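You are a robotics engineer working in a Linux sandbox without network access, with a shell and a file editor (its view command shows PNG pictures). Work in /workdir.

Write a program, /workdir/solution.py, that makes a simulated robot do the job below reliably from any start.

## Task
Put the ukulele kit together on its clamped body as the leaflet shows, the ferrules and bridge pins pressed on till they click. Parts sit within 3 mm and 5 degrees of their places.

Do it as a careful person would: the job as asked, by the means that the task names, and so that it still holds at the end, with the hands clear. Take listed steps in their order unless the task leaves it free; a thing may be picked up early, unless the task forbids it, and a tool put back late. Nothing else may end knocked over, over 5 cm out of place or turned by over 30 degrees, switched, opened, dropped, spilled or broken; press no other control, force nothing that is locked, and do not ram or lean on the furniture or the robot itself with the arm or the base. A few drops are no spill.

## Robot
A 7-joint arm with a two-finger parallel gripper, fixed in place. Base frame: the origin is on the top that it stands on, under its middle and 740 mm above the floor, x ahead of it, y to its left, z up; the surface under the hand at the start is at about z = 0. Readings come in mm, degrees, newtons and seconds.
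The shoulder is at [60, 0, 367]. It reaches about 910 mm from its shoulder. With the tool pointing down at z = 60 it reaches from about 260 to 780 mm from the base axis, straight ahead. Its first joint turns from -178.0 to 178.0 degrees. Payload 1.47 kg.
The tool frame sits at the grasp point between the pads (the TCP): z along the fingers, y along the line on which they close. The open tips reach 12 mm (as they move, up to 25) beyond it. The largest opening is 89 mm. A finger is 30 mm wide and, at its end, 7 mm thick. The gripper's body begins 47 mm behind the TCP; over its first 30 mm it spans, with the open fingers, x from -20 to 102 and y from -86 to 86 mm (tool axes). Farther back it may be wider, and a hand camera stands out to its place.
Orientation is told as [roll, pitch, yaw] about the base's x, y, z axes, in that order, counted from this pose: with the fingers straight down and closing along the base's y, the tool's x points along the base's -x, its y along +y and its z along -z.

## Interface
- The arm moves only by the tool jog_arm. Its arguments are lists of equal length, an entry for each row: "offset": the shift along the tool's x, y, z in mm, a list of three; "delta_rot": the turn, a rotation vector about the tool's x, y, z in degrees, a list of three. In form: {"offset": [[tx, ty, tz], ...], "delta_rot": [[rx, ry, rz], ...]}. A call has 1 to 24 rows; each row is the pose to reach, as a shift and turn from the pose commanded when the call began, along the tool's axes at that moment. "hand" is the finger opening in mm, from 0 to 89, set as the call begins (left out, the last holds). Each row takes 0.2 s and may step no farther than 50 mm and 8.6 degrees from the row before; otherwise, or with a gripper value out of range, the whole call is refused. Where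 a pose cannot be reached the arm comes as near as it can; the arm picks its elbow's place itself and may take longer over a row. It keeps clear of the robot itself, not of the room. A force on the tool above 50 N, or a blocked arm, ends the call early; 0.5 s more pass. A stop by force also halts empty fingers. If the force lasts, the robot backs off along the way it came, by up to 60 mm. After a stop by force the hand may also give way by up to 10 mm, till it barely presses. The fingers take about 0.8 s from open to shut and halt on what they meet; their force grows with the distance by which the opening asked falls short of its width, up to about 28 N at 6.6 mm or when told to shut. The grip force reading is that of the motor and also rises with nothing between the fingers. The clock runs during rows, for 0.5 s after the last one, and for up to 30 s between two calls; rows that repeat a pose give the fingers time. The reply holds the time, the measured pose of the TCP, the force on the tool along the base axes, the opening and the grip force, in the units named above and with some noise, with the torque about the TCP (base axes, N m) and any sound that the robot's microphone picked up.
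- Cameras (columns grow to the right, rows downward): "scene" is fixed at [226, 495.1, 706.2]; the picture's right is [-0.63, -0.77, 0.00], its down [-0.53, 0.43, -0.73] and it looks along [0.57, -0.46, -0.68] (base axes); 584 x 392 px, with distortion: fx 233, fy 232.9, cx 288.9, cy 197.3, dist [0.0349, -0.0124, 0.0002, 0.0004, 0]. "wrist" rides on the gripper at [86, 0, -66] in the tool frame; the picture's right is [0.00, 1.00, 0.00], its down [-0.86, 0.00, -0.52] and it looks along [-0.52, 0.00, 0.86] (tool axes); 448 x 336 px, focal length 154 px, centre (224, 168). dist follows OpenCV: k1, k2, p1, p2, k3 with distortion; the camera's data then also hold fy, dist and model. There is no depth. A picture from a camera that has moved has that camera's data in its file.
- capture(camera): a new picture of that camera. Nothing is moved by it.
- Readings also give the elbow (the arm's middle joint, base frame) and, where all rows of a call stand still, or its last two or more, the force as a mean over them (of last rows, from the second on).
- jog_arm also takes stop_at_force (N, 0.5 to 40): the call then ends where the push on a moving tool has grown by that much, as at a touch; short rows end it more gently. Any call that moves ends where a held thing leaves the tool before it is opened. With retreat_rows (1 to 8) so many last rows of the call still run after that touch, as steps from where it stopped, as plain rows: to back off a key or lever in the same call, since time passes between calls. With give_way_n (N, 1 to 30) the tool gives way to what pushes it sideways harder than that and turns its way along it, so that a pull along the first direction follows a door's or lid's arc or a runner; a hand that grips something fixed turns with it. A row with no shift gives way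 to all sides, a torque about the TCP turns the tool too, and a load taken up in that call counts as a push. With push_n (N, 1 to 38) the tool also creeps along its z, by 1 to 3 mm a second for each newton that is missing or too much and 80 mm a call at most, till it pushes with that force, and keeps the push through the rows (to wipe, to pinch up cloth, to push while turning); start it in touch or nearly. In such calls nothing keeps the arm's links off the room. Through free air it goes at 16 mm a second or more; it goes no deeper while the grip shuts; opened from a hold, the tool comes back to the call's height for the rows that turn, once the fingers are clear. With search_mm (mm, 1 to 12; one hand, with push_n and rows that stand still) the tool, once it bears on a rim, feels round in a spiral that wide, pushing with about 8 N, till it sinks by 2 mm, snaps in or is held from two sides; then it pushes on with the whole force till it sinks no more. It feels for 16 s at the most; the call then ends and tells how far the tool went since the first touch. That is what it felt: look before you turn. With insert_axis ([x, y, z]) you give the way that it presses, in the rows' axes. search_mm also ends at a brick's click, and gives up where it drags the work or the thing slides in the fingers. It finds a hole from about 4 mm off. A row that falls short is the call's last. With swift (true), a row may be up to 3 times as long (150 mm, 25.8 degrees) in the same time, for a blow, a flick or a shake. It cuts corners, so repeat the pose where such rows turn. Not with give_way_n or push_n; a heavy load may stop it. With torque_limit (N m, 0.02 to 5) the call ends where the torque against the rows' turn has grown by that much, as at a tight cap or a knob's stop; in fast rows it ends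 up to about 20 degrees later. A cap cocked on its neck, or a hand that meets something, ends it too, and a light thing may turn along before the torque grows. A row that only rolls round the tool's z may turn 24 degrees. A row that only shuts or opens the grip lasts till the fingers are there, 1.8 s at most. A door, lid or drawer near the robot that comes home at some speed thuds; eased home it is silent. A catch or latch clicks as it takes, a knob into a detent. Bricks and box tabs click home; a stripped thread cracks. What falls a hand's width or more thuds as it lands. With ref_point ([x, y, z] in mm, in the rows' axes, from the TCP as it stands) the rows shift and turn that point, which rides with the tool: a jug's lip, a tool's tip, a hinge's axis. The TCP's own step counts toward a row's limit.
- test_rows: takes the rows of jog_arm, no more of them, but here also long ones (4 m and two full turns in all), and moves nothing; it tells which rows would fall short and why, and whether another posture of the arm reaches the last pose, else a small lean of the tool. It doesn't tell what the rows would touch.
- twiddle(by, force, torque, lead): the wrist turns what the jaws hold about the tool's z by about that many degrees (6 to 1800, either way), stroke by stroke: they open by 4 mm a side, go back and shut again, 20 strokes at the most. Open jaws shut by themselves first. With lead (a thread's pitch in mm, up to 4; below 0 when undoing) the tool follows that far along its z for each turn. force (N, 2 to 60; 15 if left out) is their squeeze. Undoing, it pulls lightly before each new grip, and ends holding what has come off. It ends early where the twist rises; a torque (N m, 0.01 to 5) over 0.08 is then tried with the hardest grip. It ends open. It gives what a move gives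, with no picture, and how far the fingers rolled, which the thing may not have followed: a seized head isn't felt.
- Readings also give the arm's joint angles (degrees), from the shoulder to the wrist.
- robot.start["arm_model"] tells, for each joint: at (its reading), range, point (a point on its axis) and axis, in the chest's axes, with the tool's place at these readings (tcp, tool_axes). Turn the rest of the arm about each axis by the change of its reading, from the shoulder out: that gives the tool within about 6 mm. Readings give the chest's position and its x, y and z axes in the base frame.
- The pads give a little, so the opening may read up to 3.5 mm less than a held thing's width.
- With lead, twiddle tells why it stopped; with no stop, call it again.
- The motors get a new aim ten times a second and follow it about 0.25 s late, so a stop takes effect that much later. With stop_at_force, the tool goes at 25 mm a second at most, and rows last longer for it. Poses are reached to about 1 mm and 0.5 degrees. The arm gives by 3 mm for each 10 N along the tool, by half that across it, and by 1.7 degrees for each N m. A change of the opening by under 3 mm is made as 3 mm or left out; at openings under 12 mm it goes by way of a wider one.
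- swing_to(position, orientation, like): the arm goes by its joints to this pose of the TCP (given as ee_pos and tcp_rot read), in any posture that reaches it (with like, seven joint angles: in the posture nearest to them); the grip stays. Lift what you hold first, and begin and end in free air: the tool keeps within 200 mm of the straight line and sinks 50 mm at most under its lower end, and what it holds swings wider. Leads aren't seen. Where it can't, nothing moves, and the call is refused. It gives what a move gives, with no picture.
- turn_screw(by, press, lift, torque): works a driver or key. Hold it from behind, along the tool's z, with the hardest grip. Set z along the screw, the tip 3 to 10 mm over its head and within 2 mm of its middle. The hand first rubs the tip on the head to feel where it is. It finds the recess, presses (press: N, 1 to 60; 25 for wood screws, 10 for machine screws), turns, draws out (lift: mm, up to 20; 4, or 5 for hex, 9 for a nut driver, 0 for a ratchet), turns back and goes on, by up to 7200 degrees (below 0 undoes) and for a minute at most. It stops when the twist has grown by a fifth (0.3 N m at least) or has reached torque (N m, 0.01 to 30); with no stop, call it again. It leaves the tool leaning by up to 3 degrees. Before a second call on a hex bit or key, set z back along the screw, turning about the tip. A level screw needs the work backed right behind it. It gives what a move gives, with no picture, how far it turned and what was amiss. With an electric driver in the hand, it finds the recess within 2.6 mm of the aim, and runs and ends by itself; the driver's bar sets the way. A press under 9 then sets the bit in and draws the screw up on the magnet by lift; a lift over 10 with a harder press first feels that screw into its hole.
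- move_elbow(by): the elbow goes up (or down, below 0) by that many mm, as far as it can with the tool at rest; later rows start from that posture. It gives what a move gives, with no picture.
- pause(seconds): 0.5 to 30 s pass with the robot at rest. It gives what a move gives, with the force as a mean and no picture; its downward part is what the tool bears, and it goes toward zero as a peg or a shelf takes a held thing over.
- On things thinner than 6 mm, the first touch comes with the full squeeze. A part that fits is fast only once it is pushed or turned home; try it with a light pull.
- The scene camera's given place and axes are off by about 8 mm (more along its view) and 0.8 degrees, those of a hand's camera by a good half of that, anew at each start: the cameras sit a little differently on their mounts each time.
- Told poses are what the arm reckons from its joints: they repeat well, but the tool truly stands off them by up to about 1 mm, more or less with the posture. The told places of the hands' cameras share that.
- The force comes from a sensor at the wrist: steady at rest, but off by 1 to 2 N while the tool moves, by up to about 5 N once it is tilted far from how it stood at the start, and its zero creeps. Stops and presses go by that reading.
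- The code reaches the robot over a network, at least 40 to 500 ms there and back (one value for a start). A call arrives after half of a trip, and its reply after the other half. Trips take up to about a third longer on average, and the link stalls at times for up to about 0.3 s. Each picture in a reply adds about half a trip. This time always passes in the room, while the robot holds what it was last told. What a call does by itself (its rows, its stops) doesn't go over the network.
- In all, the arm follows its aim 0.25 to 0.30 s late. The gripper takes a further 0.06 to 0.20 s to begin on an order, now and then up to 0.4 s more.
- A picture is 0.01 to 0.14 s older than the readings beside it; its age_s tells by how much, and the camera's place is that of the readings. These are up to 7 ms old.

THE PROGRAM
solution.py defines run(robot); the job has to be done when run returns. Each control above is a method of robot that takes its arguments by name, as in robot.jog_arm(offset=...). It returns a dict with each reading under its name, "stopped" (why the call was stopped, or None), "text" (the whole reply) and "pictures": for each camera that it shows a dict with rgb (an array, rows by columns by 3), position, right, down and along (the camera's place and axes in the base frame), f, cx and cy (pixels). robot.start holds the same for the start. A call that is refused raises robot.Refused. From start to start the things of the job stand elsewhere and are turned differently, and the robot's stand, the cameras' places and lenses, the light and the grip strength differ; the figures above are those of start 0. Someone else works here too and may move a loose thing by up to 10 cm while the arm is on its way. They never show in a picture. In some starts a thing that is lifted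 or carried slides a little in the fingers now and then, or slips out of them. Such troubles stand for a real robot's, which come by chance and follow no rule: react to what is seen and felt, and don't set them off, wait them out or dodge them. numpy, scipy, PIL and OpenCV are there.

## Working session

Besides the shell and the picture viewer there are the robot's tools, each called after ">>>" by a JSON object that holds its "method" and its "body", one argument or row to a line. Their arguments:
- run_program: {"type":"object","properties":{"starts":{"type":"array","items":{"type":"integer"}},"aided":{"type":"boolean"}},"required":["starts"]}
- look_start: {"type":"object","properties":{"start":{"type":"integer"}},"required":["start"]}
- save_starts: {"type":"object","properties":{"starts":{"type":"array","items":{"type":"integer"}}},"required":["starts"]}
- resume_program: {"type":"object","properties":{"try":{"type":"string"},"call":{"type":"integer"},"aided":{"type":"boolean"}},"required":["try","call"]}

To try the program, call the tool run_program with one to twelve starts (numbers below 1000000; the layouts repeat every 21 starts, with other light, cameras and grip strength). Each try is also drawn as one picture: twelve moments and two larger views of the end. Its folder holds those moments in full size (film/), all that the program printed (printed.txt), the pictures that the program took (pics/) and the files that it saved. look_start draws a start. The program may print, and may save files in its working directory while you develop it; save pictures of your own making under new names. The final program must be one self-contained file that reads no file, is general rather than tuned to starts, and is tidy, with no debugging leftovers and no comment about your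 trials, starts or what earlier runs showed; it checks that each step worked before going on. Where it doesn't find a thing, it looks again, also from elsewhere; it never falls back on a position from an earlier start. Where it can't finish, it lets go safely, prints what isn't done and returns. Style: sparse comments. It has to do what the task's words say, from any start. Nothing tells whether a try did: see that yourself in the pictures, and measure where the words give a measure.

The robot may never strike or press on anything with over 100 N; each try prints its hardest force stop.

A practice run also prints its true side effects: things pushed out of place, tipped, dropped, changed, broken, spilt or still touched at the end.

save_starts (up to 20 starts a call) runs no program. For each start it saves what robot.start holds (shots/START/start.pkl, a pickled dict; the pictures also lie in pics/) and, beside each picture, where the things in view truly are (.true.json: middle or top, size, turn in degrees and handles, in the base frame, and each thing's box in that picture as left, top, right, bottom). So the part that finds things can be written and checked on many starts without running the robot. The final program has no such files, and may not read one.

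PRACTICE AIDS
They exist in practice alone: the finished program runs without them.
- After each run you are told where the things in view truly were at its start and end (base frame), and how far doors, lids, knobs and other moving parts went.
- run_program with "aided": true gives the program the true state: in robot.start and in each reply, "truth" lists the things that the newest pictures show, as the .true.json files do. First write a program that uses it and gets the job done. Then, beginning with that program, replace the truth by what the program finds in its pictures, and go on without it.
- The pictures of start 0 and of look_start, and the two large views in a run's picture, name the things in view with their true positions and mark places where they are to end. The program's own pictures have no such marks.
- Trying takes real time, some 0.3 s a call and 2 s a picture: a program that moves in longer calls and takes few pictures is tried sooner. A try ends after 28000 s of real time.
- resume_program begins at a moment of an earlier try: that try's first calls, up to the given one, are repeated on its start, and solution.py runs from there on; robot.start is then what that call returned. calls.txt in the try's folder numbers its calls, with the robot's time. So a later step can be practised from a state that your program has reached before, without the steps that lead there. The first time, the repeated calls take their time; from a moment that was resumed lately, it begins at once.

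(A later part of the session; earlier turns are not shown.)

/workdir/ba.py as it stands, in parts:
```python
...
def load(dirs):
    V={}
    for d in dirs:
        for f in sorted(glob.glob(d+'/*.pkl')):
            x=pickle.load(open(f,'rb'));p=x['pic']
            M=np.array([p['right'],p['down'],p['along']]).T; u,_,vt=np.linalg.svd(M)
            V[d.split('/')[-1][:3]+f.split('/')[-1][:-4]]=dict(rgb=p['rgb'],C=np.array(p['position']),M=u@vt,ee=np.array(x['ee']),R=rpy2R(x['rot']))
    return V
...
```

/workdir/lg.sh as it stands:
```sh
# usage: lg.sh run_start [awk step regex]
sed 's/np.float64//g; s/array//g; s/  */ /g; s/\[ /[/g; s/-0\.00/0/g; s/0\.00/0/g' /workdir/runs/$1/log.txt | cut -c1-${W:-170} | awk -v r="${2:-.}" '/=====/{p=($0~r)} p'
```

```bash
            if self.visit(options, 15):
                views.append(self.arm.look())
        if len(views) < 3:
            raise Trouble("the body could not be seen from enough sides")
        rough = self.body
        for view in self.screened(views, "body"):
            _, guess = candidates(BODY, [view], self.body, (200, 140), count=1)[0]
            fit = refine(BODY.edges, [view], guess, (8, 8, 5, 0.5, 0.5, 3), WIDE)
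            if fit.share > 0.7:
                rough = at(*fit.pose[:2, 3], BODY.lies_at, yaw_of(fit.pose))
                break
        fit = refine(BODY.edges, views, rough, (8, 8, 0.6, 0.15, 0.15, 3), (12, 10) + WIDE, calibrate=True)
        if fit.share < 0.7:
            raise Trouble("the hand camera could not be calibrated")
        self.note_body(levelled(fit.pose))
        self.arm.correction = fit.correction
        note("calibrated", fit.share, delta(np.eye(4), fit.correction), fit.pose[:3, 3], yaw_of(fit.pose))  #DEV

    def spot(self, part, views, centre, half, heights=()):
        """Looks for a large part in the given region of the views, and notes where it is."""
        middle, best = middle_of(part), (0, None)
        for height in (part.lies_at, *heights):
            frame = at(*centre[:2], height, yaw_of(self.body))
            for score, pose in candidates(part, self.screened(views, part.name), frame, half):
                seeing = [v for v in views if v.sees(apply(pose, part.edges["point"])).mean() > 0.4]
                seeing = sorted(seeing, key=lambda v: -np.linalg.norm(v.pose[:3, 3] - pose[:3, 3]))
                if score < 0.25 or not seeing:
                    continue
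                for flip, slide in itertools.product((0, 180), (0, -4, 4) if part is FRETBOARD else (0,)):
                    guess = pose @ at(*middle, flip) @ at(*(slide * X - middle))
                    fit = measure(part, seeing if heights else seeing[-1:], guess, (5, 4) + FINE, middle)
                    if fit.share > 0.6 and score + fit.share > best[0]:
                        spin = carving_angle(seeing[-1], fit.pose) if part is ROSETTE else 0
                        best = score + fit.share, fit.pose @ at(yaw=spin), fit.share
            if best[0] and best[2] > 0.8:
                break
        if best[0]:
            self.where[part.name] = part, best[1]
        note("spot", part.name, best[0] and (round(best[0], 2), round(best[2], 2), best[1][:3, 3], round(yaw_of(best[1])), round(tilt_of(best[1]))))  #DEV
        return best[0] > 0

    def survey(self, parts):
        """Looks over the table, from more places while something is missing."""
        views = []
        for count, (x, y) in enumerate(SURVEY_SPOTS):
            views += self.overlook(apply(self.body, (x, y, -65)), 360)
            if count >= 2:
                parts = [p for p in parts if not self.spot(p, views, apply(self.body, (-80, 0, 0)), (640, 400))]
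                if not parts:
                    break

    def find_large(self, part):
        """Looks for the part where it was last, and then all over."""
        heights = [level + depth_of(part) for level in (0, 13, 65.7)]
        for attempt in range(2):
            if part.name in self.where:
                self.last_seen[part.name] = apply(self.pose_of(part.name), middle_of(part))
            if part.name in self.last_seen:
                centre, distance = self.last_seen[part.name], 230 + length_of(part) / 5
                views = self.overlook(centre, distance)
                if views and self.spot(part, views, centre, (140, 140)) and tilt_of(self.pose_of(part.name)) < 1:
                    return
                for further in (0, 90):
                    views += self.overlook(centre, distance + further, views)
                    keep("large" + part.name, views, centre=centre)  #DEV
                    if views and self.spot(part, views, centre, (140 + further,) * 2, heights):
                        return
            if attempt == 0:
                self.survey([part])
        raise Trouble(f"the {part.name} was not found")

    def sightings(self, name, tone, views, centre, half):
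        """Free places where something small of that tone lies, the clearest and nearest first."""
        boxes, found = self.obstacles(name), []
        for level in LEVELS:
            score = specks(tone, self.screened(views, name), at(*centre[:2], level + 4), (half, half))
            rows, columns = np.nonzero((score > 0.1) & (score == cv2.dilate(score, np.ones((7, 7)))))
            places = np.c_[centre[0] - half + 2 * columns, centre[1] - half + 2 * rows, level + 4 + 0 * rows]
            borne = box_distance(boxes, places - 5 * Z) < 1 if level else True
            possible = borne & (box_distance(boxes, places) > 1.5)
            merit = score[rows, columns] - np.linalg.norm(places[:, :2] - centre[:2], axis=1) / 2000
            found += zip(merit[possible], places[possible])
        return [place for _, place in sorted(found, key=lambda f: -f[0])]

    def make_out(self, name, part, views, place):
        """Tries each way that the small part can lie there, and notes the best that fits."""
        best = 0.62, None
        lies = [(part, 0), (FALLEN[part.name], 30)] + [(UPSIDE_DOWN, 0)] * (part is FERRULE)
        for lie, step in lies[part is PIN:]:
            middle = middle_of(lie)
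            for yaw in range(0, lie.symmetry, 20):
                guess = at(*place[:2], place[2] - 4 + depth_of(lie), yaw) @ at(*-middle)
                fit = refine(lie.edges, views, guess, (3, 3, 0.7, 0.1, 0.1, 10), (4,) + FINE, middle)
                merit = support(lie.edges, views, fit.pose, 0.5) / 2 + fit.share / 2
                if merit > best[0] and fit.count > 25:
                    best = merit, (lie, levelled(fit.pose))
        note("make out", place, best[0], best[1] and (best[1][0] is part, best[1][0] is UPSIDE_DOWN, best[1][1][:3, 3], round(yaw_of(best[1][1])))); keep("small" + name, views, place=place, boxes=[tuple(b) for b in self.obstacles(name)])  #DEV
        if best[1]:
            self.where[name] = best[1]
        return best[1] is not None

    def find_small(self, name, part):
        """Looks for a stray small part near where it was last, and then all over."""
        if name in self.where:
            self.forget(name, apply(self.pose_of(name), middle_of(self.thing(name)[0])))
        last, tried = self.last_seen[name] * (1, 1, 0), []
        spots = sorted((apply(self.body, (x, y, -65)) for x, y in SURVEY_SPOTS), key=lambda s: np.linalg.norm(s - last))
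        for centre, distance in [(last, 220), (last, 300)] + [(spot, 300) for spot in spots]:
            views = self.look_round(centre, distance, 2)
            places = self.sightings(name, part.tone, views, centre, 0.8 * distance) if views else []
            note("sightings", centre, np.array(places[:4]).round().tolist()); keep("wide" + name, views, centre=centre, boxes=[tuple(b) for b in self.obstacles(name)])  #DEV
            for place in places[:3]:
                if any(np.linalg.norm(place - other) < 12 for other in tried):
                    continue
                tried.append(place)
                close = self.look_round(place, 150, 3)
                for near in self.sightings(name, part.tone, close, place, 24)[:2] if close else ():
                    if self.make_out(name, part, close, near):
                        return
        raise Trouble(f"the {name} was not found")
E
cat > src/p6_job.py <<'E'


# ---------------------------------------------------------------- the job

LEANS = (0, 8, -8, 16, -16, 24, -24, 32, -32)
TIPPING_LEAN = 58
TRIAL_SHIFTS = [(0, 0), (0, 0), (-0.8, 0), (0.8, 0), (0, 0.8), (0, -0.8), (-1.6, 0), (1.6, 0), (-2.5, 0), (2.5, 0)]
ATTEMPTS = 6


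def sideways(tool, x, y, z=0.0):
    """The tool pose shifted level along its own x and y, and up."""
    along_y = unit(tool[:3, 1] * (1, 1, 0))
    return at(*(x * np.cross(Z, along_y) + y * along_y + z * Z)) @ tool


def opening_for(grip):
    return min(89.0, grip.width + 12)


def tools_for(grips):
    """(cost, grip, tool pose in the part's frame) for each way to apply the grips."""
    options = [(grip.cost + abs(lean - grip.lean) / 6, grip, tool_for(grip, lean)) for grip in grips for lean in LEANS
               if not grip.turns or lean <= grip.lean + 8]
    return [option for option in options if option[2] is not None]


class Job(Bench):
    def __init__(self, robot):
        super().__init__(robot)
        self.held = self.pinch = None
        self.missed = []

    def seat(self, step):
        return self.pose_of(step.base) @ step.seat

    # ------------------------------------------------------------ taking a part

    def choose(self, name, seat=None):
        """The grip and the tool's pose on the part that suit where it lies and, if given, its seat."""
        (part, pose), options = self.thing(name), []
        for cost, grip, tool in tools_for(part.grips):
            placing = 0 if seat is None else strain(seat @ tool)
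            for spin in range(0, 360, part.symmetry):
                pick = pose @ at(yaw=spin) @ tool
                total = cost + placing + strain(pick) + 0.5 * (spin == part.symmetry == 180)
                if total < np.inf:
                    roll = abs(polar(pick)[3] - (180 if seat is None else polar(seat @ tool)[3]))
                    again = sum(gap(pick, other)[0] < 15 and abs(pick[:3, 1] @ other[:3, 1]) > 0.8 for other in self.missed)
                    total += min(strain(sideways(pick, -60, 0, 30)), 2) / 4 + roll / 400 + 2 * again
                    options.append((total, grip, tool, spin))
        boxes = self.obstacles(name)
        for total, grip, tool, spin in sorted(options, key=lambda option: option[0])[:200]:
            hand = hand_cloud(opening_for(grip))
            ends = [at(z=3) @ place @ tool for place in (pose @ at(yaw=spin), seat) if place is not None]
            if all(clearance(boxes, hand, end) > 1.2 and clearance(boxes, hand[hand[:, 2] < -30], end) > 6
                   for end in ends):
                note("choose", round(total, 2), tuple(grip), spin, *[polar(end).round() for end in ends])  #DEV
                known = self.stock if name in self.stock else self.where
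                known[name] = part, known[name][1] @ at(yaw=spin)
                return grip, tool
        return None

    def peek(self, hover, x, y):
        """A picture from beside the hover pose."""
        shifts = itertools.product((1, 0.6, 0.3), (8, 40, 80), (1, -1) if y else (1,))
        options = [(k / 2, sideways(hover, x * share, y * side, rise)) for k, (share, rise, side) in enumerate(shifts)]
        return [self.arm.look()] if self.visit(options, 6) else []

    def sight(self, name, grip, tool):
        """Hovers over the part and measures it from close by."""
        anchor, views = HOLDER.name if name in self.stock else name, []
        for _ in range(3):
            part, pose = self.thing(name)
            hover, pinch = at(z=grip.depth + 14) @ pose @ tool, apply(pose, (grip.x, grip.y, 0))
            if not views:
                eye = apply(hover, self.arm.mount[:3, 3]) - pinch
                views = self.peek(hover, -np.hypot(*eye[:2]) * (0.4 if length_of(part) > 150 else 0.9), 0)
            self.travel(hover)
            views.append(self.arm.look())
            model, before = self.where[anchor]
            fit = measure(model, self.screened(views, anchor), before, (4,) + FINE, apply(inv(before), pinch))
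            note("source", fit.share, fit.count, delta(before, fit.pose), fit.pose[:3, 3]); keep(name + "_src", views, source=fit.pose, item=pose)  #DEV
            if fit.share < 0.6 or support(model.edges, views[-1:], fit.pose) < 0.5:
                raise Moved(f"the {anchor} is not where it was")
            spin = wrap(yaw_of(before) - yaw_of(fit.pose)) if model.symmetry < 30 else 0
            if model is ROSETTE:
                spin = carving_angle(views[0], fit.pose)
            self.where[anchor] = model, fit.pose @ at(yaw=spin)
            if gap(self.pose_of(name), pose)[0] < 4:
                break
        pose = self.pose_of(name)
        if name in self.stock:
            spread = (0.5, 0.5, 0.1, 0.1, 0.1, 0.01 if part.symmetry < 180 else 0.5)
            fit = refine(part.edges, self.screened(views, name), pose, spread)
            note("item", fit.share, fit.count, support(part.edges, views[-1:], fit.pose), delta(pose, fit.pose))  #DEV
            if fit.share < 0.5 or support(part.edges, views[-1:], fit.pose) < 0.4:
                self.forget(name, pose[:3, 3])
                raise Trouble(f"the {name} is not in the holder")
            pose = levelled(fit.pose)
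        return pose

    def pick(self, name, grip, tool):
        """Takes the part and lifts it."""
        arm, part = self.arm, self.thing(name)[0]
        arm.fingers(opening_for(grip))
        pose = self.sight(name, grip, tool)
        arm.settle(at(z=grip.depth + 5) @ pose @ tool, within=0.5, hop=6)
        arm.nudge(pose @ tool, 2, stop_at_force=7)
        note("at", delta(pose @ tool, arm.pose), arm.force)  #DEV
        if gap(arm.pose, pose @ tool)[0] > 2.2:
            self.missed.append(pose @ tool)
            raise Moved(f"the fingers met something on the way to the {name}")
        arm.fingers(0)
        note("closed", arm.width, arm.reading["gripper_force"], arm.force)  #DEV
        if abs(arm.width - grip.width) > 2.5:
            self.missed.append(pose @ tool)
            raise Moved(f"the fingers did not get hold of the {name}")
        held = inv(arm.pose) @ pose
        held[1, 3] -= apply(held, (grip.x, grip.y, 0))[1]
        self.forget(name, pose[:3, 3])
        self.pinch = apply(held, (grip.x, grip.y, -grip.depth / 2))
        self.hold(part, held)
        arm.grasp = arm.width
        arm.shift((0, 0, 22), 3)

    def hold(self, part, held):
        self.held, self.load = held, moved(held, part.boxes)

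    def release(self):
        self.arm.grasp, self.held, self.load = None, None, []
        self.arm.fingers(min(89, max(self.arm.width + 8, 14)))
        self.arm.shift((0, 0, 18), 5)

    def put_down(self, name, part, lean=None):
        """Sets the held part on a free piece of the table. With lean, the tool leans so that it tips over."""
        arm, boxes, points, options = self.arm, self.obstacles(), self.points(), []
        spots = apply(self.body, [(x, y, -60) for x in range(-480, 401, 30) for y in range(-210, 151, 30)])
        dx, dy, _ = (spots - SHOULDER).T
        costs = (120 / np.clip(box_distance(boxes, spots), 1, 120) + np.abs(np.hypot(dx, dy) - 480) / 120
                 + 2 * ramp(np.abs(np.degrees(np.arctan2(dy, dx))), 60, 90)
                 + np.linalg.norm(spots - arm.pose[:3, 3], axis=1) / 600)
        attitude = inv(self.held) if lean is None else turn(Y * lean) @ DOWN @ at(*-self.pinch)
        regrip = self.held @ tool_for(part.grips[0])
        for k, yaw in itertools.product(np.argsort(costs)[:30], ALL_ROUND):
            tool = at(*spots[k], yaw) @ attitude
            tool[2, 3] += 14 - apply(tool, points)[:, 2].min()
            if box_distance(boxes, apply(tool, [-170 * Z, -247 * Z])).min() > 90:
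                options.append((costs[k] + (0 if lean else min(strain(tool @ regrip), 3)), tool))
        if not self.visit(options, 10):
            raise Trouble(f"there is no room to set the {name} down")
        arm.touch(22)
        arm.shift((0, 0, 0.5))
        pose, pinch = arm.pose @ self.held, apply(arm.pose, self.pinch)
        note("put down", polar(arm.pose).round(), pinch)  #DEV
        self.release()
        self.last_seen[name] = pinch
        if lean is None:
            self.where[name] = part, levelled(pose)

    def find(self, step):
        self.arm.fingers(89)
        if step.name in self.stock:
            self.find_large(HOLDER)
        elif step.part.name in FALLEN:
            self.find_small(step.name, step.part)
        else:
            self.find_large(step.part)

    def fetch(self, step, search):
        """Gets the part into the hand, held as its seat needs it."""
        for _ in range(5):
            if search or step.name not in self.stock:
                self.find(step)
            part = self.thing(step.name)[0]
            choice = self.choose(step.name, self.seat(step)) if part is step.part else None
            if choice:
                self.pick(step.name, *choice)
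                return
            choice = self.choose(step.name)
            if not choice:
                raise Trouble(f"the {step.name} cannot be reached")
            self.pick(step.name, *choice)
            self.put_down(step.name, part, TIPPING_LEAN if choice[0].turns else None)
        raise Trouble(f"the {step.name} could not be turned upright")

    # ------------------------------------------------------------ putting it in

    def sight_frame(self):
        """A frame at the pinch, with z along the camera's line of sight and y along the pads' travel."""
        sight = self.pinch - self.arm.mount[:3, 3]
        return at(*self.pinch) @ turn(Y * np.degrees(np.arctan2(sight[0], sight[2])))

    def in_hand(self, part, view):
        """Measures how the part has slid along the pads. A small one shows that only across the line of sight."""
        frame, length = self.sight_frame(), length_of(part)
        group, start, view.blockers = placed(inv(frame) @ self.held, part.edges), view.tool @ frame, view.hand
        spread = ((0.8, 0.3, 0.02, 0.3, 0.7, 0.3) if length < 60 else
                  (0.5, 0.5, 0.5, 0.6, 0.7, 0.6) if length < 150 else (0.6, 0.5, 0.6, 0.7, 1.5, 0.7))
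        fit = refine(group, [view], start, spread)
        if fit.share < 0.8:
            slides = itertools.product(np.arange(-5, 5.1, 1 if length < 150 else 1.25),
                                       (0,) if length < 60 else np.arange(-5, 5.1, 2.5),
                                       (0,) if length < 60 else np.arange(-10, 10.1, 2 if length > 150 else 5))
            guesses = [(np.linalg.norm([x, z, swing / 4]), start @ at(x, 0, z) @ turn(Y * swing)) for x, z, swing in slides]
            guesses.sort(key=lambda g: g[0] / 100 - support(group, [view], g[1], 1.1))
            for _, guess in guesses[:3]:
                other = refine(group, [view], guess, spread)
                if other.share > max(fit.share + 0.08, 0.6):
                    fit = other
        note("in hand", fit.share, fit.count, delta(start, fit.pose)); keep(part.name + "_hand", [view], before=self.held, pinch=self.pinch)  #DEV
        if fit.share > 0.45:
            self.hold(part, frame @ inv(start) @ fit.pose @ inv(frame) @ self.held)

    def above(self, seat, height):
        return at(z=height) @ seat @ inv(self.held)

    def proud(self, seat):
        return (self.arm.pose @ self.held)[2, 3] - seat[2, 3]

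    def aim_at_seat(self, step):
        """Hovers over the seat and measures it and the held part in the same picture."""
        views = self.peek(self.above(self.seat(step), step.entry + 12), *step.peek)
        if views:
            self.in_hand(step.part, views[0])
        self.travel(self.above(self.seat(step), step.entry + 12))
        views.append(self.arm.look())
        self.in_hand(step.part, views[-1])
        base = self.pose_of(step.base)
        fit = refine(step.socket, self.screened(views, step.base), base, (1.5, 1.5, 0.7, 0.1, 0.1, 0.3),
                     pivot=step.seat[:3, 3])
        note("socket", fit.share, fit.count, fit.doubt[:3], delta(base @ step.seat, fit.pose @ step.seat)); keep(step.name + "_sock", views, held=self.held, base=fit.pose)  #DEV
        return (fit.pose if fit.share > 0.55 else base) @ step.seat

    def gauge(self, step, seat):
        """Touches the part down beside its socket, to feel the slide that the camera cannot see."""
        arm, start = self.arm, self.above(seat, step.entry + 5)
        aside = (sideways(start, *step.rim) - start)[:3, 3]
        arm.line(at(*aside * np.sign(aside @ seat[:3, 0] + 0.01)) @ start, 4)
        if arm.touch(10, 2.5):
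            error = self.proud(seat) - step.entry
            note("gauge", error, arm.force)  #DEV
            sight = self.sight_frame()[:3, 2]
            way = sight / (arm.pose[2, :3] @ sight) if abs(error) > 0.9 else arm.pose[2, :3]
            self.hold(step.part, at(*-error * way) @ self.held)
        arm.shift((0, 0, 6), 3)

    def lower(self, step, seat):
        """Lowers the part in stages, yielding to side forces."""
        arm = self.arm
        arm.wait()
        free, clicks = arm.force, arm.clicks
        left, aside, stalls = step.entry + 2.5, seat[:3, 3] - (arm.pose @ self.held)[:3, 3], 0
        for stage in range(14):
            goal = seat.copy()
            goal[:3, 3] = (arm.pose @ self.held)[:3, 3] + (*aside[:2], -min(8, left + 4))
            arm.nudge(goal @ inv(self.held), 0.8, stop_at_force=3 if step.clicks or not stage else 8)
            arm.wait()
            if length_of(step.part) > 150:
                self.in_hand(step.part, arm.look())
            before, left = left, self.proud(seat)
            note("down", delta(seat, arm.pose @ self.held), (arm.force - free) @ seat[:3, :3])  #DEV
            stalls += before - left < 1
            if left < 1.4 or stalls == 2 or step.clicks and before - left < 6.5:
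                break
            force = (arm.force - free) * (1, 1, 0)
            aside = np.clip(force / 6, -0.5, 0.5) * (np.linalg.norm(force) > 0.6)
        if step.part is PIN:
            arm.push(6, free)
            if self.proud(seat) < step.loose and arm.clicks == clicks:
                arm.push(19, free)

    def insert(self, step):
        arm, seat = self.arm, self.aim_at_seat(step)
        if step.rim:
            self.gauge(step, seat)
        for x, y in TRIAL_SHIFTS:
            target = sideways(self.above(seat, 0), x, y) @ self.held
            arm.settle(self.above(target, step.entry + 2.5), self.held[:3, 3])
            note("settled", (x, y), delta(at(z=step.entry + 2.5) @ seat, arm.pose @ self.held))  #DEV
            self.lower(step, target)
            if self.proud(seat) < step.loose:
                self.release()
                self.where[step.name] = step.part, seat
                return
            arm.shift((0, 0, step.entry + 8 - self.proud(seat)), 2)
            self.in_hand(step.part, arm.look())
        raise Trouble(f"the {step.name} would not go in")

    def press(self, step, clicks):
        """Pushes the part home with the fingertips, and checks its height."""
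        arm, seat = self.arm, self.pose_of(step.name)
        arm.fingers(step.presses[0].width)
        hover = at(z=10) @ seat
        if not self.visit([(cost * 1.5, hover @ tool) for cost, _, tool in tools_for(step.presses)], 0.3):
            raise Trouble(f"the {step.name} cannot be pressed")
        arm.settle(arm.aim, (0, 0, 25), 0.35 if step.clicks else 1, 5)
        arm.wait()
        free, level = arm.force, arm.pose[2, 3] - arm.aim[2, 3] + self.aimed_height(step, seat)
        arm.touch(14)
        for force in (30, 38) if step.clicks else (6, 22):
            arm.push(force, free)
            height = self.tip_height(step, seat)
            note("press", force, arm.width, height)  #DEV
            if arm.clicks > clicks if step.clicks else height < 1.5:
                break
        if step.part is FERRULE:
            arm.fingers(16)
        arm.shift((0, 0, 45), 9)
        if step.clicks and arm.clicks == clicks:
            raise Trouble(f"the {step.name} did not click")
        if not step.clicks and abs(height) > 2.2:
            raise Trouble(f"the {step.name} does not sit flush")

    def tip_height(self, step, seat):
        tips = apply(self.arm.pose, [(x, 0, tip_depth(self.arm.width)) for x in (15, -15)])
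        return tips[:, 2].min() - seat[2, 3] + step.presses[0].depth

    def in_place(self, step, views):
        """Whether the views show the part in its seat; if so, notes just where."""
        part, seat = step.part, self.seat(step)
        spread = (1, 1, 0.3, 0.1, 0.1, 0.01 if part.symmetry < 180 else 0.5)
        fits = [refine(part.edges, self.screened(views, step.name), at(z=rise) @ seat, spread)
                for rise in ((0, 3, 6) if part is PIN else (0,))]
        fit = max(fits, key=lambda f: f.share)
        spin = carving_angle(views[-1], fit.pose) if part is ROSETTE else 0
        note("in place", step.name, fit.share, fit.count, delta(seat, fit.pose), spin); keep(step.name + "_done", views, seat=seat)  #DEV
        if fit.share < 0.55 or np.hypot(*(fit.pose - seat)[:2, 3]) > 2.3 or abs(spin) > 4:
            return False
        self.where[step.name] = part, seat if step.clicks else levelled(fit.pose)
        return True

    def inspect(self, step):
        self.arm.fingers(89)
        views = self.look_round(apply(self.seat(step), middle_of(step.part)), 150 + length_of(step.part) / 3, 2)
        return bool(views) and self.in_place(step, views)

    def free_hand(self, step):
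        """After a mishap: sets down what is still held, and draws the hand back."""
        arm = self.arm
        for _ in range(2):
            if arm.grasp:
                try:
                    arm.shift((0, 0, step.entry + 15), 4)
                    self.put_down(step.name, step.part)
                except Trouble as trouble:
                    note("free hand:", trouble)  #DEV
                    continue
        if arm.grasp:
            arm.touch(arm.pose[2, 3])
        if self.held is not None:
            self.last_seen[step.name] = apply(arm.pose @ self.held, middle_of(step.part))
        self.release()

    def fit_part(self, step):
        clicks, search, self.missed = self.arm.clicks, False, []
        placed_before = 0
        for attempt in range(ATTEMPTS):
            try:
                near = step.name in self.where or np.linalg.norm(
                    self.last_seen.get(step.name, SHOULDER) - apply(self.seat(step), middle_of(step.part))) < 50
                if not (attempt and near and placed_before < 2 and self.inspect(step)):
                    placed_before = 0
                    self.fetch(step, search)
                    self.insert(step)
                placed_before += 1
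                if not (step.clicks and self.arm.clicks > clicks):
                    self.press(step, clicks)
                if step.clicks:
                    return
                self.arm.wait()
                if self.in_place(step, [self.arm.look()]) or self.inspect(step):
                    return
                raise Trouble(f"the {step.name} is not in its place")
            except Trouble as trouble:
                note("TROUBLE", trouble); print(step.name, "-", trouble)  #DEV
                reason, search = trouble, isinstance(trouble, Moved)
                self.free_hand(step)
        raise reason

    def prepare(self, steps):
        self.arm.shift((0, 0, max(0, 330 - self.arm.pose[2, 3])))
        self.find_body()
        self.calibrate()
        self.survey([NECK, FRETBOARD, BRIDGE, ROSETTE, HOLDER])
        for name, boxes in RESTS.items():
            if name in self.where:
                self.fixtures = self.fixtures + moved(self.pose_of(name), boxes)
        slots = {name: iter(poses) for name, poses in IN_HOLDER.items()}
        self.stock = {step.name: (step.part, next(slots[step.part.name])) for step in steps if step.part.name in slots}

    def withdraw(self):
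        self.arm.fingers(89)
        self.arm.shift((0, 0, max(0, 260 - self.arm.pose[2, 3])))


def run(robot):
    job, steps, failed = Job(robot), leaflet(), []
    job.prepare(steps)
    for step in steps:
        if ONLY and step.name not in ONLY: continue  #DEV
        note("=====", step.name, job.arm.reading["time_s"]); DEV.update(step=step.name, job=job)  #DEV
        if step.base in failed:
            failed.append(step.name)
            continue
        try:
            job.fit_part(step)
        except Trouble:
            failed.append(step.name)
    job.withdraw()
    print("failed:", failed)
E
python3 - <<'E'
s=open('/workdir/src/p6_job.py').read()
s=s.replace("        free, level = arm.force, arm.pose[2, 3] - arm.aim[2, 3] + self.aimed_height(step, seat)\n","        free = arm.force\n")
open('/workdir/src/p6_job.py','w').write(s)
s=open('/workdir/src/p1_base.py').read()
s=s.replace('''    """The held part has left the fingers."""
''','''    """The held part has left the fingers."""


class Moved(Trouble):
    """A thing is not where it was believed to be."""


class Unreachable(Trouble):
    """The arm finds no way to a pose."""
''')
open('/workdir/src/p1_base.py','w').write(s)
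s=open('/workdir/src/p4_arm.py').read()
s=s.replace('raise Trouble("there is no clear way")','raise Unreachable("there is no clear way")').replace('raise Trouble("the arm could not get there")','raise Unreachable("the arm could not get there")')
open('/workdir/src/p4_arm.py','w').write(s)
s=open('/workdir/dev_tail.py').read()
s=s.replace("_kept = [0]","_kept = [0]\nDEV = {}")
open('/workdir/dev_tail.py','w').write(s)
E
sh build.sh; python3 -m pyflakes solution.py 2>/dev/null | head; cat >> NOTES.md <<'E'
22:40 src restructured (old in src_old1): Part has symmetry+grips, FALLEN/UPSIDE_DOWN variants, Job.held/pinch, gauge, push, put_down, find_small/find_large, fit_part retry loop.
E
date
```

```text
1657 solution.py
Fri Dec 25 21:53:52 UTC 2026
```

>>> {"method": "run_program", "body": {
  "starts": [2,4,6,13]
}}

```text
start 2: the program ran to its end; ended at 1224 s after 828 calls; force stops 0; side effects: none; picture: runs/018_start2/film.png
truly, at the start (base frame, mm): ukulele neck middle [398.0, 499.0, 31.0], turned -89.0 degrees; fretboard middle [105.0, 344.0, 15.0], turned -72.0 degrees; bridge middle [112.0, 544.0, 5.0], turned 1.0 degrees; carved rosette middle [184.0, 528.0, 6.0], turned -69.0 degrees; bone nut middle [421.0, -79.0, 18.0], turned 14.0 degrees; bone saddle middle [458.0, -70.0, 19.0], turned 14.0 degrees; bridge pin middle [268.0, -96.0, 14.0], turned -76.0 degrees; brass ferrule middle [342.0, -78.0, 18.0], turned -76.0 degrees; brass ferrule middle [352.0, -116.0, 18.0], turned -76.0 degrees; bridge pin middle [303.0, -87.0, 14.0], turned -76.0 degrees; brass ferrule middle [377.0, -69.0, 18.0], turned -76.0 degrees; bridge pin middle [313.0, -126.0, 14.0], turned -76.0 degrees; brass ferrule middle [387.0, -108.0, 18.0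], turned -76.0 degrees; leaflet middle [585.0, 309.0, 133.0], turned -94.0 degrees; neck rest middle [398.0, 496.0, 14.0], turned -89.0 degrees
truly, at the end (base frame, mm): ukulele neck middle [281.0, 360.0, 51.0], turned -90.0 degrees; fretboard middle [281.0, 288.0, 69.0], turned -90.0 degrees; bridge middle [280.0, 41.0, 71.0], turned -90.0 degrees; carved rosette middle [280.0, 148.0, 65.0], turned -120.0 degrees; bone nut middle [281.0, 396.0, 71.0], turned -90.0 degrees; bone saddle middle [281.0, 49.0, 76.0], turned -90.0 degrees; brass ferrule middle [298.0, 442.0, 64.0], turned 3.0 degrees; brass ferrule middle [264.0, 442.0, 64.0], turned 15.0 degrees; parts holder middle [365.0, -93.0, 8.0], turned -76.0 degrees; fretboard rest middle [104.0, 345.0, 6.0], turned -72.0 degrees; leaflet middle [585.0, 309.0, 133.0], turned -94.0 degrees
failed: []

start 4: the program ran to its end; ended at 2744 s after 1817 calls; force stops 0; side effects: kit pin0 on the floor; workroom mug0 broken; picture: runs/018_start4/film.png
truly, at the start (base frame, mm): ukulele neck middle [383.0, 503.0, 31.0], turned -84.0 degrees; fretboard middle [143.0, 348.0, 15.0], turned -82.0 degrees; bridge middle [97.0, 521.0, 5.0], turned 7.0 degrees; carved rosette middle [247.0, 640.0, 6.0], turned -76.0 degrees; bone nut middle [382.0, -131.0, 18.0], turned 18.0 degrees; bone saddle middle [419.0, -119.0, 19.0], turned 18.0 degrees; brass ferrule middle [304.0, -135.0, 18.0], turned -72.0 degrees; brass ferrule middle [316.0, -173.0, 18.0], turned -72.0 degrees; brass ferrule middle [338.0, -124.0, 18.0], turned -72.0 degrees; brass ferrule middle [350.0, -162.0, 18.0], turned -72.0 degrees; leaflet middle [587.0, 186.0, 133.0], turned -98.0 degrees; parts holder middle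 [327.0, -149.0, 8.0], turned -72.0 degrees; mug middle [620.0, -290.0, 48.0], turned 0.0 degrees
truly, at the end (base frame, mm): ukulele neck middle [280.0, 362.0, 51.0], turned -90.0 degrees; fretboard middle [280.0, 290.0, 69.0], turned -90.0 degrees; bridge middle [280.0, 41.0, 71.0], turned -90.0 degrees; carved rosette middle [279.0, 148.0, 65.0], turned -90.0 degrees; bone nut middle [280.0, 397.0, 71.0], turned -90.0 degrees; bone saddle middle [280.0, 49.0, 76.0], turned -90.0 degrees; brass ferrule middle [297.0, 443.0, 64.0], turned 7.0 degrees; brass ferrule middle [263.0, 443.0, 64.0], turned 14.0 degrees; parts holder middle [327.0, -149.0, 8.0], turned -72.0 degrees; leaflet middle [587.0, 186.0, 133.0], turned -98.0 degrees; fretboard rest middle [143.0, 349.0, 6.0], turned -82.0 degrees
rosette - it slipped out of the fingers
bridge pin 3 - it slipped out of the fingers
bridge pin 3 - the bridge pin 3 could not be turned upright
bridge pin 3 - the bridge pin 3 could not be turned upright
bridge pin 3 - the bridge pin 3 could not be turned upright
bridge pin 3 - the bridge pin 3 could not be turned upright
bridge pin 3 - it slipped out of the fingers
failed: ['bridge pin 3']

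start 6: the program ran to its end; ended at 1148 s after 801 calls; force stops 0; side effects: none; picture: runs/018_start6/film.png
truly, at the start (base frame, mm): ukulele neck middle [371.0, 512.0, 31.0], turned -88.0 degrees; fretboard middle [183.0, 358.0, 15.0], turned -86.0 degrees; bridge middle [96.0, 535.0, 5.0], turned 16.0 degrees; carved rosette middle [196.0, 582.0, 6.0], turned -104.0 degrees; bone nut middle [450.0, -109.0, 18.0], turned 3.0 degrees; bone saddle middle [488.0, -108.0, 19.0], turned 3.0 degrees; bridge pin middle [298.0, -96.0, 14.0], turned -87.0 degrees; brass ferrule middle [373.0, -93.0, 18.0], turned -87.0 degrees; bridge pin middle [299.0, -136.0, 14.0], turned -87.0 degrees; brass ferrule middle [375.0, -133.0, 18.0], turned -87.0 degrees; bridge pin middle [334.0, -94.0, 14.0], turned -87.0 degrees; brass ferrule middle [409.0, -91.0, 18.0], turned -87.0 degrees; bridge pin middle [335.0, -134.0, 14.0], turned -87.0 degrees; brass ferrule middle [411.0, -131.0, 18.0], turned -87.0 degrees; leaflet middle [571.0, 322.0, 133.0], turned -92.0 degrees; parts holder middle [392.0, -112.0, 8.0], turned -87.0 degrees
truly, at the end (base frame, mm): ukulele neck middle [279.0, 361.0, 51.0], turned -90.0 degrees; fretboard middle [280.0, 290.0, 69.0], turned -90.0 degrees; bridge middle [280.0, 41.0, 71.0], turned -90.0 degrees; carved rosette middle [280.0, 148.0, 65.0], turned -150.0 degrees; bone nut middle [279.0, 397.0, 71.0], turned -90.0 degrees; bone saddle middle [280.0, 49.0, 76.0], turned 90.0 degrees; brass ferrule middle [262.0, 443.0, 64.0], turned 5.0 degrees; parts holder middle [392.0, -112.0, 8.0], turned -87.0 degrees; fretboard rest middle [183.0, 359.0, 6.0], turned -86.0 degrees; leaflet middle [571.0, 322.0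, 133.0], turned -92.0 degrees
failed: []

start 13: the program ran to its end; ended at 1081 s after 615 calls; force stops 0; side effects: none; picture: runs/018_start13/film.png
truly, at the start (base frame, mm): ukulele neck middle [383.0, -38.0, 31.0], turned -94.0 degrees; fretboard middle [97.0, -241.0, 15.0], turned -88.0 degrees; bridge middle [172.0, -10.0, 5.0], turned -21.0 degrees; carved rosette middle [248.0, 72.0, 6.0], turned -95.0 degrees; bone nut middle [294.0, -665.0, 18.0], turned 9.0 degrees; bone saddle middle [332.0, -659.0, 19.0], turned 9.0 degrees; brass ferrule middle [216.0, -658.0, 18.0], turned -81.0 degrees; brass ferrule middle [222.0, -697.0, 18.0], turned -81.0 degrees; brass ferrule middle [251.0, -652.0, 18.0], turned -81.0 degrees; brass ferrule middle [258.0, -691.0, 18.0], turned -81.0 degrees; leaflet middle [572.0, -270.0, 133.0], turned -94.0 degrees; neck rest middle [383.0, -40.0, 14.0], turned -94.0 degrees
truly, at the end (base frame, mm): ukulele neck middle [281.0, -190.0, 51.0], turned -90.0 degrees; fretboard middle [280.0, -261.0, 69.0], turned -90.0 degrees; bridge middle [172.0, -10.0, 5.0], turned -21.0 degrees; carved rosette middle [279.0, -402.0, 65.0], turned -120.0 degrees; bone nut middle [281.0, -153.0, 71.0], turned 90.0 degrees; bone saddle middle [332.0, -659.0, 19.0], turned 9.0 degrees; brass ferrule middle [299.0, -66.0, 64.0], turned -15.0 degrees; brass ferrule middle [265.0, -66.0, 64.0], turned -67.0 degrees; brass ferrule middle [298.0, -108.0, 64.0], turned -38.0 degrees; brass ferrule middle [264.0, -108.0, 64.0], turned -90.0 degrees; neck rest middle [383.0, -40.0, 14.0], turned -94.0 degrees; fretboard rest middle [97.0, -240.0, 6.0], turned -88.0 degrees
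bridge - the bridge cannot be reached
bridge - the bridge cannot be reached
bridge - the bridge cannot be reached
bridge - the bridge cannot be reached
bridge - the bridge cannot be reached
bridge - the bridge cannot be reached
failed: ['bridge', 'bridge pin 1', 'bridge pin 2', 'bridge pin 3', 'bridge pin 4', 'saddle']
```

```bash
cd /workdir && W=170 sh lg.sh 018_start4 'pin 3' | grep -v -E '^(closed|at |source|choose)' | cut -c1-170 | head -70; grep -n -E "crack|thud|crash|shatter" runs/018_start4/log.txt | cut -c1-160
```

```text
===== bridge pin 3 990.3
item 0.84 56 0.85 [0.31 0.08 -0.01 0 0 0]
 !! 1013.1 ['heard: thud'] stopped in row 7: the held thing left the tool; the commanded pose is 0.0 [254.0, -79.6, 137.4]
TROUBLE it slipped out of the fingers
 straighten 0 [-16.00 -44.00 -78.00 180 -32.00 35.00 87.00] [-29.00 -30 -45.00 181.00 14.00 32.00 59.00]
sightings [257.10 -86.61 0] [[271.0, -107.0, 4.0], [355.0, -21.0, 13.0], [229.0, -135.0, 4.0], [325.0, -199.0, 4.0]]
make out [265.10 -108.61 4.00] 0.69 (False, False, ([274.07, -106.59, 8.52]), -159)
put down [-33.00 428.00 25.00 123.00 0 0] [419.75 -242.64 4.09]
sightings [419.75 -242.65 0] [[422.0, -243.0, 4.0], [258.0, -133.0, 17.0], [270.0, -131.0, 17.0], [250.0, -133.0, 17.0]]
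 straighten 0 [-76.00 31.00 43.00 131.00 -61.00 42.00 -45.00] [-13.00 23.00 -19.00 135.00 -20 24.00 -72.00]
make out [421.75 -242.65 4.00] 0.75 (False, False, ([428.24, -243.79, 9.12]), 179)
 straighten 40 [-124.00 76.00 53.00 155.00 -13.00 -29.00 -89.00] [-84.00 54.00 17.00 146.00 -56.00 -53.00 -28.00]
put down [-34.00 431.00 32.00 214.00 0 58.00] [429.30 -242.65 12.31]
 straighten 0 [-5.00 77.00 -45.00 46.00 -158.00 -87.00 127.00] [3.00 37.00 -27.00 104.00 -4.00 65.00 -40]
 !! 1164.4 ['heard: crash'] 88.8 [479.1, -226.1, 133.5]
sightings [429.30 -242.65 0] [[445.0, -245.0, 4.0], [311.0, -113.0, 17.0], [299.0, -103.0, 4.0], [269.0, -127.0, 17.0]]
 straighten 0 [5.00 33.00 -40 126.00 57.00 44.00 43.00] [-43.00 25.00 10 130 23.00 29.00 65.00]
make out [447.30 -244.65 4.00] 0.78 (False, False, ([453.41, -245.01, 8.94]), -180)
put down [-34.00 429.00 25.00 215.00 0 0] [424.37 -242.12 4.63]
sightings [420.12 -242.14 0] [[422.0, -242.0, 4.0], [308.0, -114.0, 17.0], [298.0, -106.0, 4.0], [270.0, -126.0, 17.0]]
make out [424.12 -242.14 4.00] 0.69 (False, False, ([429.54, -242.27, 8.61]), -179)
put down [-34.00 431.00 32.00 214.00 0 58.00] [429.15 -241.87 12.20]
 straighten 0 [-113.00 20 66.00 150 -34.00 17.00 -18.00] [-47.00 7.00 9.00 150 25.00 15.00 -61.00]
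sightings [429.15 -241.87 0] [[443.0, -242.0, 4.0], [311.0, -114.0, 17.0], [305.0, -104.0, 4.0], [295.0, -104.0, 4.0]]
make out [445.15 -239.87 4.00] 0.78 (False, False, ([451.00, -240.75, 8.67]), -178)
put down [-34.00 429.00 26.00 214.00 0 0] [424.12 -242.31 4.11]
TROUBLE the bridge pin 3 could not be turned upright
 straighten 0 [-4.00 -34.00 45.00 172.00 -6.00 45.00 -62.00] [6.00 -29.00 32.00 172.00 -17.00 47.00 -54.00]
in place bridge pin 3 0.53 53 [-2.31 -1.58 -0.32 0 0 0] 0
sightings [419.87 -242.32 0] [[422.0, -246.0, 4.0], [304.0, -108.0, 4.0], [244.0, -222.0, 4.0], [264.0, -126.0, 17.0]]
 straighten 0 [16.00 32.00 -39.00 132.00 -20 30 -62.00] [4.00 28.00 -28.00 131.00 -32.00 33.00 -53.00]
make out [423.87 -244.32 4.00] 0.67 (False, False, ([428.97, -244.41, 8.74]), -179)
 straighten 40 [-126.00 78.00 56.00 155.00 -5.00 -28.00 -96.00] [-84.00 54.00 17.00 146.00 -56.00 -54.00 -27.00]
put down [-34.00 432.00 32.00 214.00 0 58.00] [429.50 -242.16 12.17]
 straighten 0 [11.00 36.00 -48.00 112.00 -153.00 -34.00 31.00] [16.00 13.00 -44.00 145.00 -10 17.00 -117.00]
sightings [429.50 -242.16 0] [[447.0, -244.0, 4.0], [303.0, -104.0, 4.0], [311.0, -112.0, 17.0], [343.0, -396.0, 4.0]]
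 straighten 0 [31.00 39.00 -49.00 144.00 12.00 -2.00 -121.00] [23.00 34.00 -50 141.00 -42.00 0 -77.00]
make out [443.50 -244.16 4.00] 0.7 (False, False, ([451.39, -243.31, 9.04]), 179)
put down [-34.00 429.00 25.00 214.00 0 0] [424.50 -242.05 4.10]
sightings [420.25 -242.04 0] [[424.0, -240.0, 4.0], [306.0, -104.0, 4.0], [298.0, -106.0, 4.0], [306.0, -114.0, 17.0]]
 straighten 0 [33.00 37.00 -53.00 141.00 -6.00 13.00 -87.00] [19.00 30 -43.00 139.00 -37.00 17.00 -64.00]
 straighten 0 [1.00 31.00 -36.00 125.00 33.00 48.00 0] [-41.00 25.00 6.00 127.00 5.00 42.00 20]
make out [424.25 -238.04 4.00] 0.62 (False, False, ([429.27, -238.80, 8.89]), 180)
put down [-34.00 431.00 32.00 214.00 0 58.00] [429.23 -241.69 11.91]
 straighten 0 [-117.00 23.00 68.00 149.00 -41.00 18.00 -13.00] [-47.00 6.00 9.00 150 26.00 15.00 -62.00]
sightings [429.23 -241.69 0] [[443.0, -242.0, 4.0], [313.0, -112.0, 17.0], [303.0, -102.0, 4.0], [277.0, -124.0, 17.0]]
make out [445.23 -241.69 4.00] 0.8 (False, False, ([450.79, -241.27, 8.78]), -179)
put down [-34.00 429.00 25.00 214.00 0 0] [424.18 -242.00 4.46]
sightings [419.93 -242.02 0] [[422.0, -242.0, 4.0], [306.0, -116.0, 17.0], [300.0, -106.0, 4.0], [278.0, -110.0, 4.0]]
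make out [421.93 -242.02 4.00] 0.75 (False, False, ([428.66, -241.55, 8.83]), 180)
 straighten 40 [-125.00 76.00 54.00 155.00 -10 -29.00 -92.00] [-84.00 54.00 17.00 146.00 -56.00 -53.00 -27.00]
put down [-34.00 432.00 32.00 214.00 0 58.00] [429.21 -242.91 12.46]
TROUBLE the bridge pin 3 could not be turned upright
 straighten 0 [-5.00 77.00 -45.00 46.00 -158.00 -87.00 127.00] [3.00 37.00 -27.00 104.00 -4.00 65.00 -39.00]
sightings [429.21 -242.91 0] [[435.0, -243.0, 4.0], [311.0, -113.0, 17.0], [301.0, -105.0, 4.0], [269.0, -127.0, 17.0]]
 straighten 0 [-9.00 43.00 -37.00 107.00 44.00 72.00 9.00] [-52.00 36.00 12.00 110 13.00 59.00 30]
make out [435.21 -242.91 4.00] 0.77 (False, False, ([442.67, -242.95, 9.02]), -177)
put down [-34.00 431.00 31.00 214.00 0 58.00] [429.44 -241.73 10.85]
 straighten 0 [-115.00 22.00 67.00 149.00 -38.00 18.00 -14.00] [-46.00 6.00 9.00 150 24.00 15.00 -60]
sightings [429.44 -241.73 0] [[437.0, -236.0, 4.0], [311.0, -114.0, 17.0], [303.0, -102.0, 4.0], [295.0, -104.0, 4.0]]
make out [437.44 -235.73 4.00] 0.81 (False, False, ([443.83, -235.91, 8.55]), 179)
 straighten 40 [-121.00 72.00 48.00 154.00 -24.00 -31.00 -77.00] [-86.00 54.00 18.00 146.00 -55.00 -53.00 -29.00]
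put down [-34.00 431.00 32.00 214.00 0 58.00] [429.18 -242.73 11.61]
 straighten 0 [-122.00 34.00 73.00 146.00 -58.00 27.00 -1.00] [-44.00 7.00 7.00 150 25.00 15.00 -61.00]
sightings [429.18 -242.73 0] [[439.0, -251.0, 4.0], [311.0, -113.0, 17.0], [303.0, -105.0, 4.0], [269.0, -127.0, 17.0]]
make out [441.18 -250.73 4.00] 0.73 (False, False, ([446.96, -251.39, 8.69]), 175)
put down [-34.00 429.00 25.00 214.00 0 0] [424.71 -241.69 4.07]
sightings [420.44 -241.66 0] [[424.0, -242.0, 4.0], [300.0, -106.0, 4.0], [306.0, -114.0, 17.0], [442.0, -398.0, 4.0]]
 straighten 0 [16.00 28.00 -41.00 139.00 -40 17.00 -62.00] [18.00 29.00 -43.00 139.00 -38.00 17.00 -64.00]
 straighten 0 [1.00 31.00 -35.00 125.00 33.00 48.00 1.00] [-41.00 25.00 6.00 126.00 5.00 42.00 20]
187:  !! 701.9 ['heard: thud'] stopped in row 6: the held thing left the tool; the commanded pose is  0.0 [325.7, 513.8, 130.8]
280:  !! 1013.1 ['heard: thud'] stopped in row 7: the held thing left the tool; the commanded pose is  0.0 [254.0, -79.6, 137.4]
300:  !! 1164.4 ['heard: crash']  88.8 [479.1, -226.1, 133.5]
488:  !! 2574.1 ['heard: thud']  13.9 [407.7, -244.2, 58.1]
```

View /workdir/runs/018_start4/film.png

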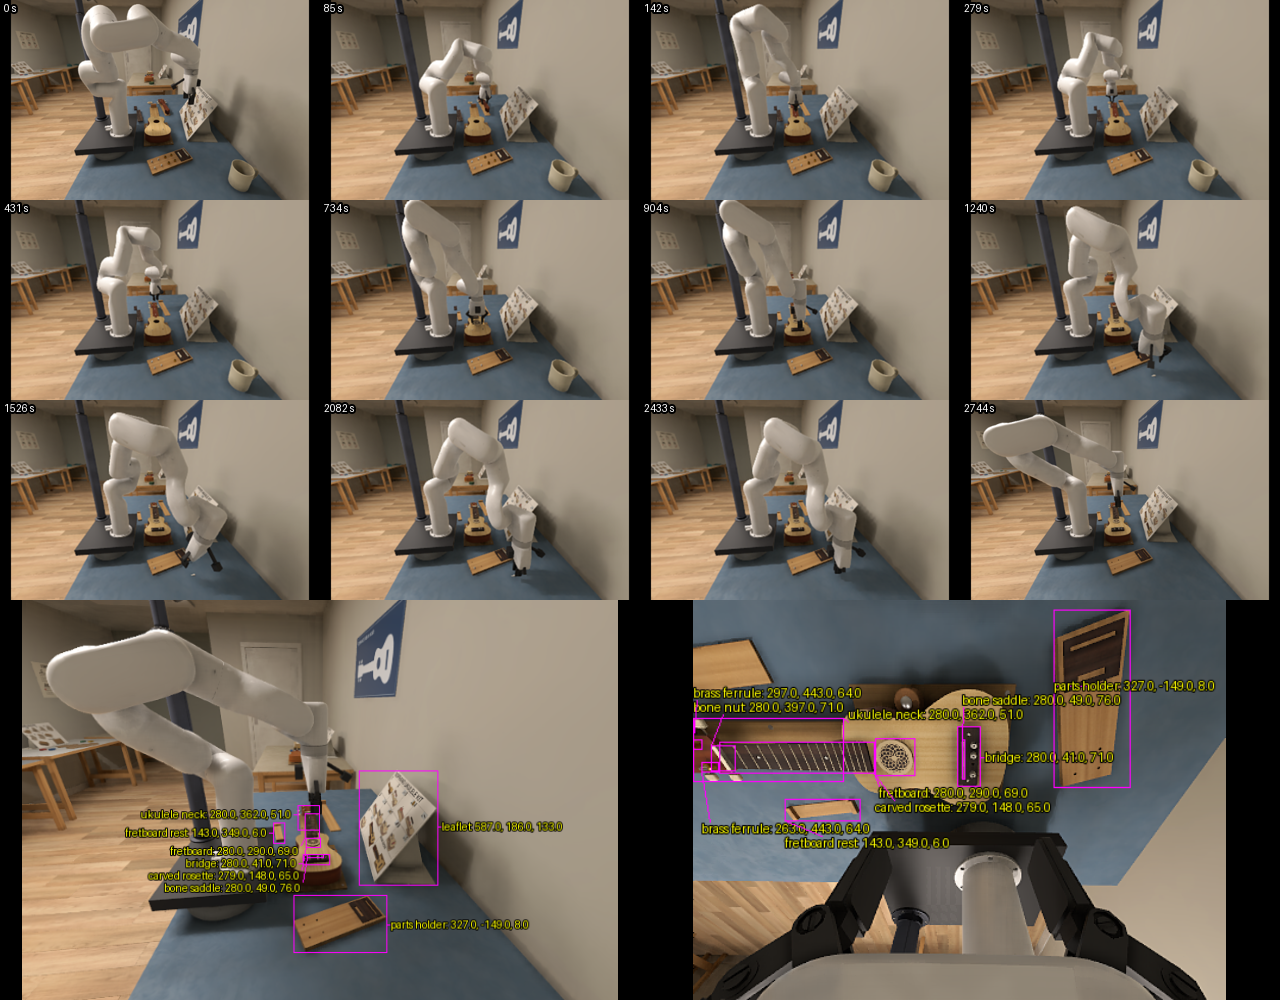

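```bash
cd /workdir
python3 - <<'E'
import pickle,numpy as np
s=pickle.load(open('shots/13/start.pkl','rb'))
m=s['arm_model']
for j in m['joints'] if 'joints' in m else m: print(j)
print({k:v for k,v in m.items() if k!='joints'})
E
cat kin.py | head -40
```

```text
at
range
point
axis
slides
tcp
tool_axes
{'at': [-47.22, -2.45, 1.74, 125.87, 0.08, 56.61, 134.56], 'range': [[-175.0, 175.0], [-116.0, 118.0], [-175.0, 175.0], [-3.0, 181.0], [-175.0, 175.0], [-95.0, 178.0], [-175.0, 175.0]], 'point': [[60.0, 0.0, 0.0], [60.0, 0.0, 0.0], [51.5, 9.2, 292.8], [88.3, -28.2, 295.0], [318.6, -262.6, 171.0], [318.6, -262.6, 171.0], [371.8, -316.8, 74.0]], 'axis': [[0.0, 0.0, 1.0], [0.7339, 0.6792, 0.0], [-0.029, 0.0313, 0.9991], [0.7129, 0.7012, -0.0013], [0.5848, -0.5955, -0.5508], [0.7135, 0.7007, -0.0002], [-0.0005, 0.0003, -1.0]], 'slides': [False, False, False, False, False, False, False], 'tcp': [371.7, -316.7, -75.8], 'tool_axes': [[-1.0, 0.0013, 0.0005], [0.0013, 1.0, 0.0003], [-0.0005, 0.0003, -1.0]]}
import numpy as np,pickle
from lib0 import *
class Kin:
    def __init__(s,start):
        m=start['arm_model']; s.at=np.array(m['at']); s.P=np.array(m['point'])+start['chest position']; s.W=np.array(m['axis']); s.W/=np.linalg.norm(s.W,axis=1)[:,None]
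        s.tcp=np.array(m['tcp'])+start['chest position']; s.T=np.array(m['tool_axes']).T; s.lim=np.array(m['range'])
    def fk(s,q):
        R=np.eye(3);t=np.zeros(3);P=[];W=[]
        for p,w,d in zip(s.P,s.W,np.radians(np.array(q)-s.at)):
            P.append(R@p+t);W.append(R@w)
            r=Rot.from_rotvec(w*d).as_matrix(); t=t+R@(p-r@p); R=R@r
        return R@s.tcp+t,R@s.T,np.array(P),np.array(W)
if __name__=='__main__':
    np.set_printoptions(suppress=True,precision=2)
    for i in (0,13):
        k=Kin(pickle.load(open(f'shots/{i}/start.pkl','rb')))
        for x in k.fk(np.zeros(7)): print(x)
    for q in ([11.0, -23.5, -19.7, 169.3, -14.7, 33.7, -175.1],[135.2, -97.3, -101.4, 135.4, -73.0, 87.2, -89.9]): print(k.fk(q)[0])
```

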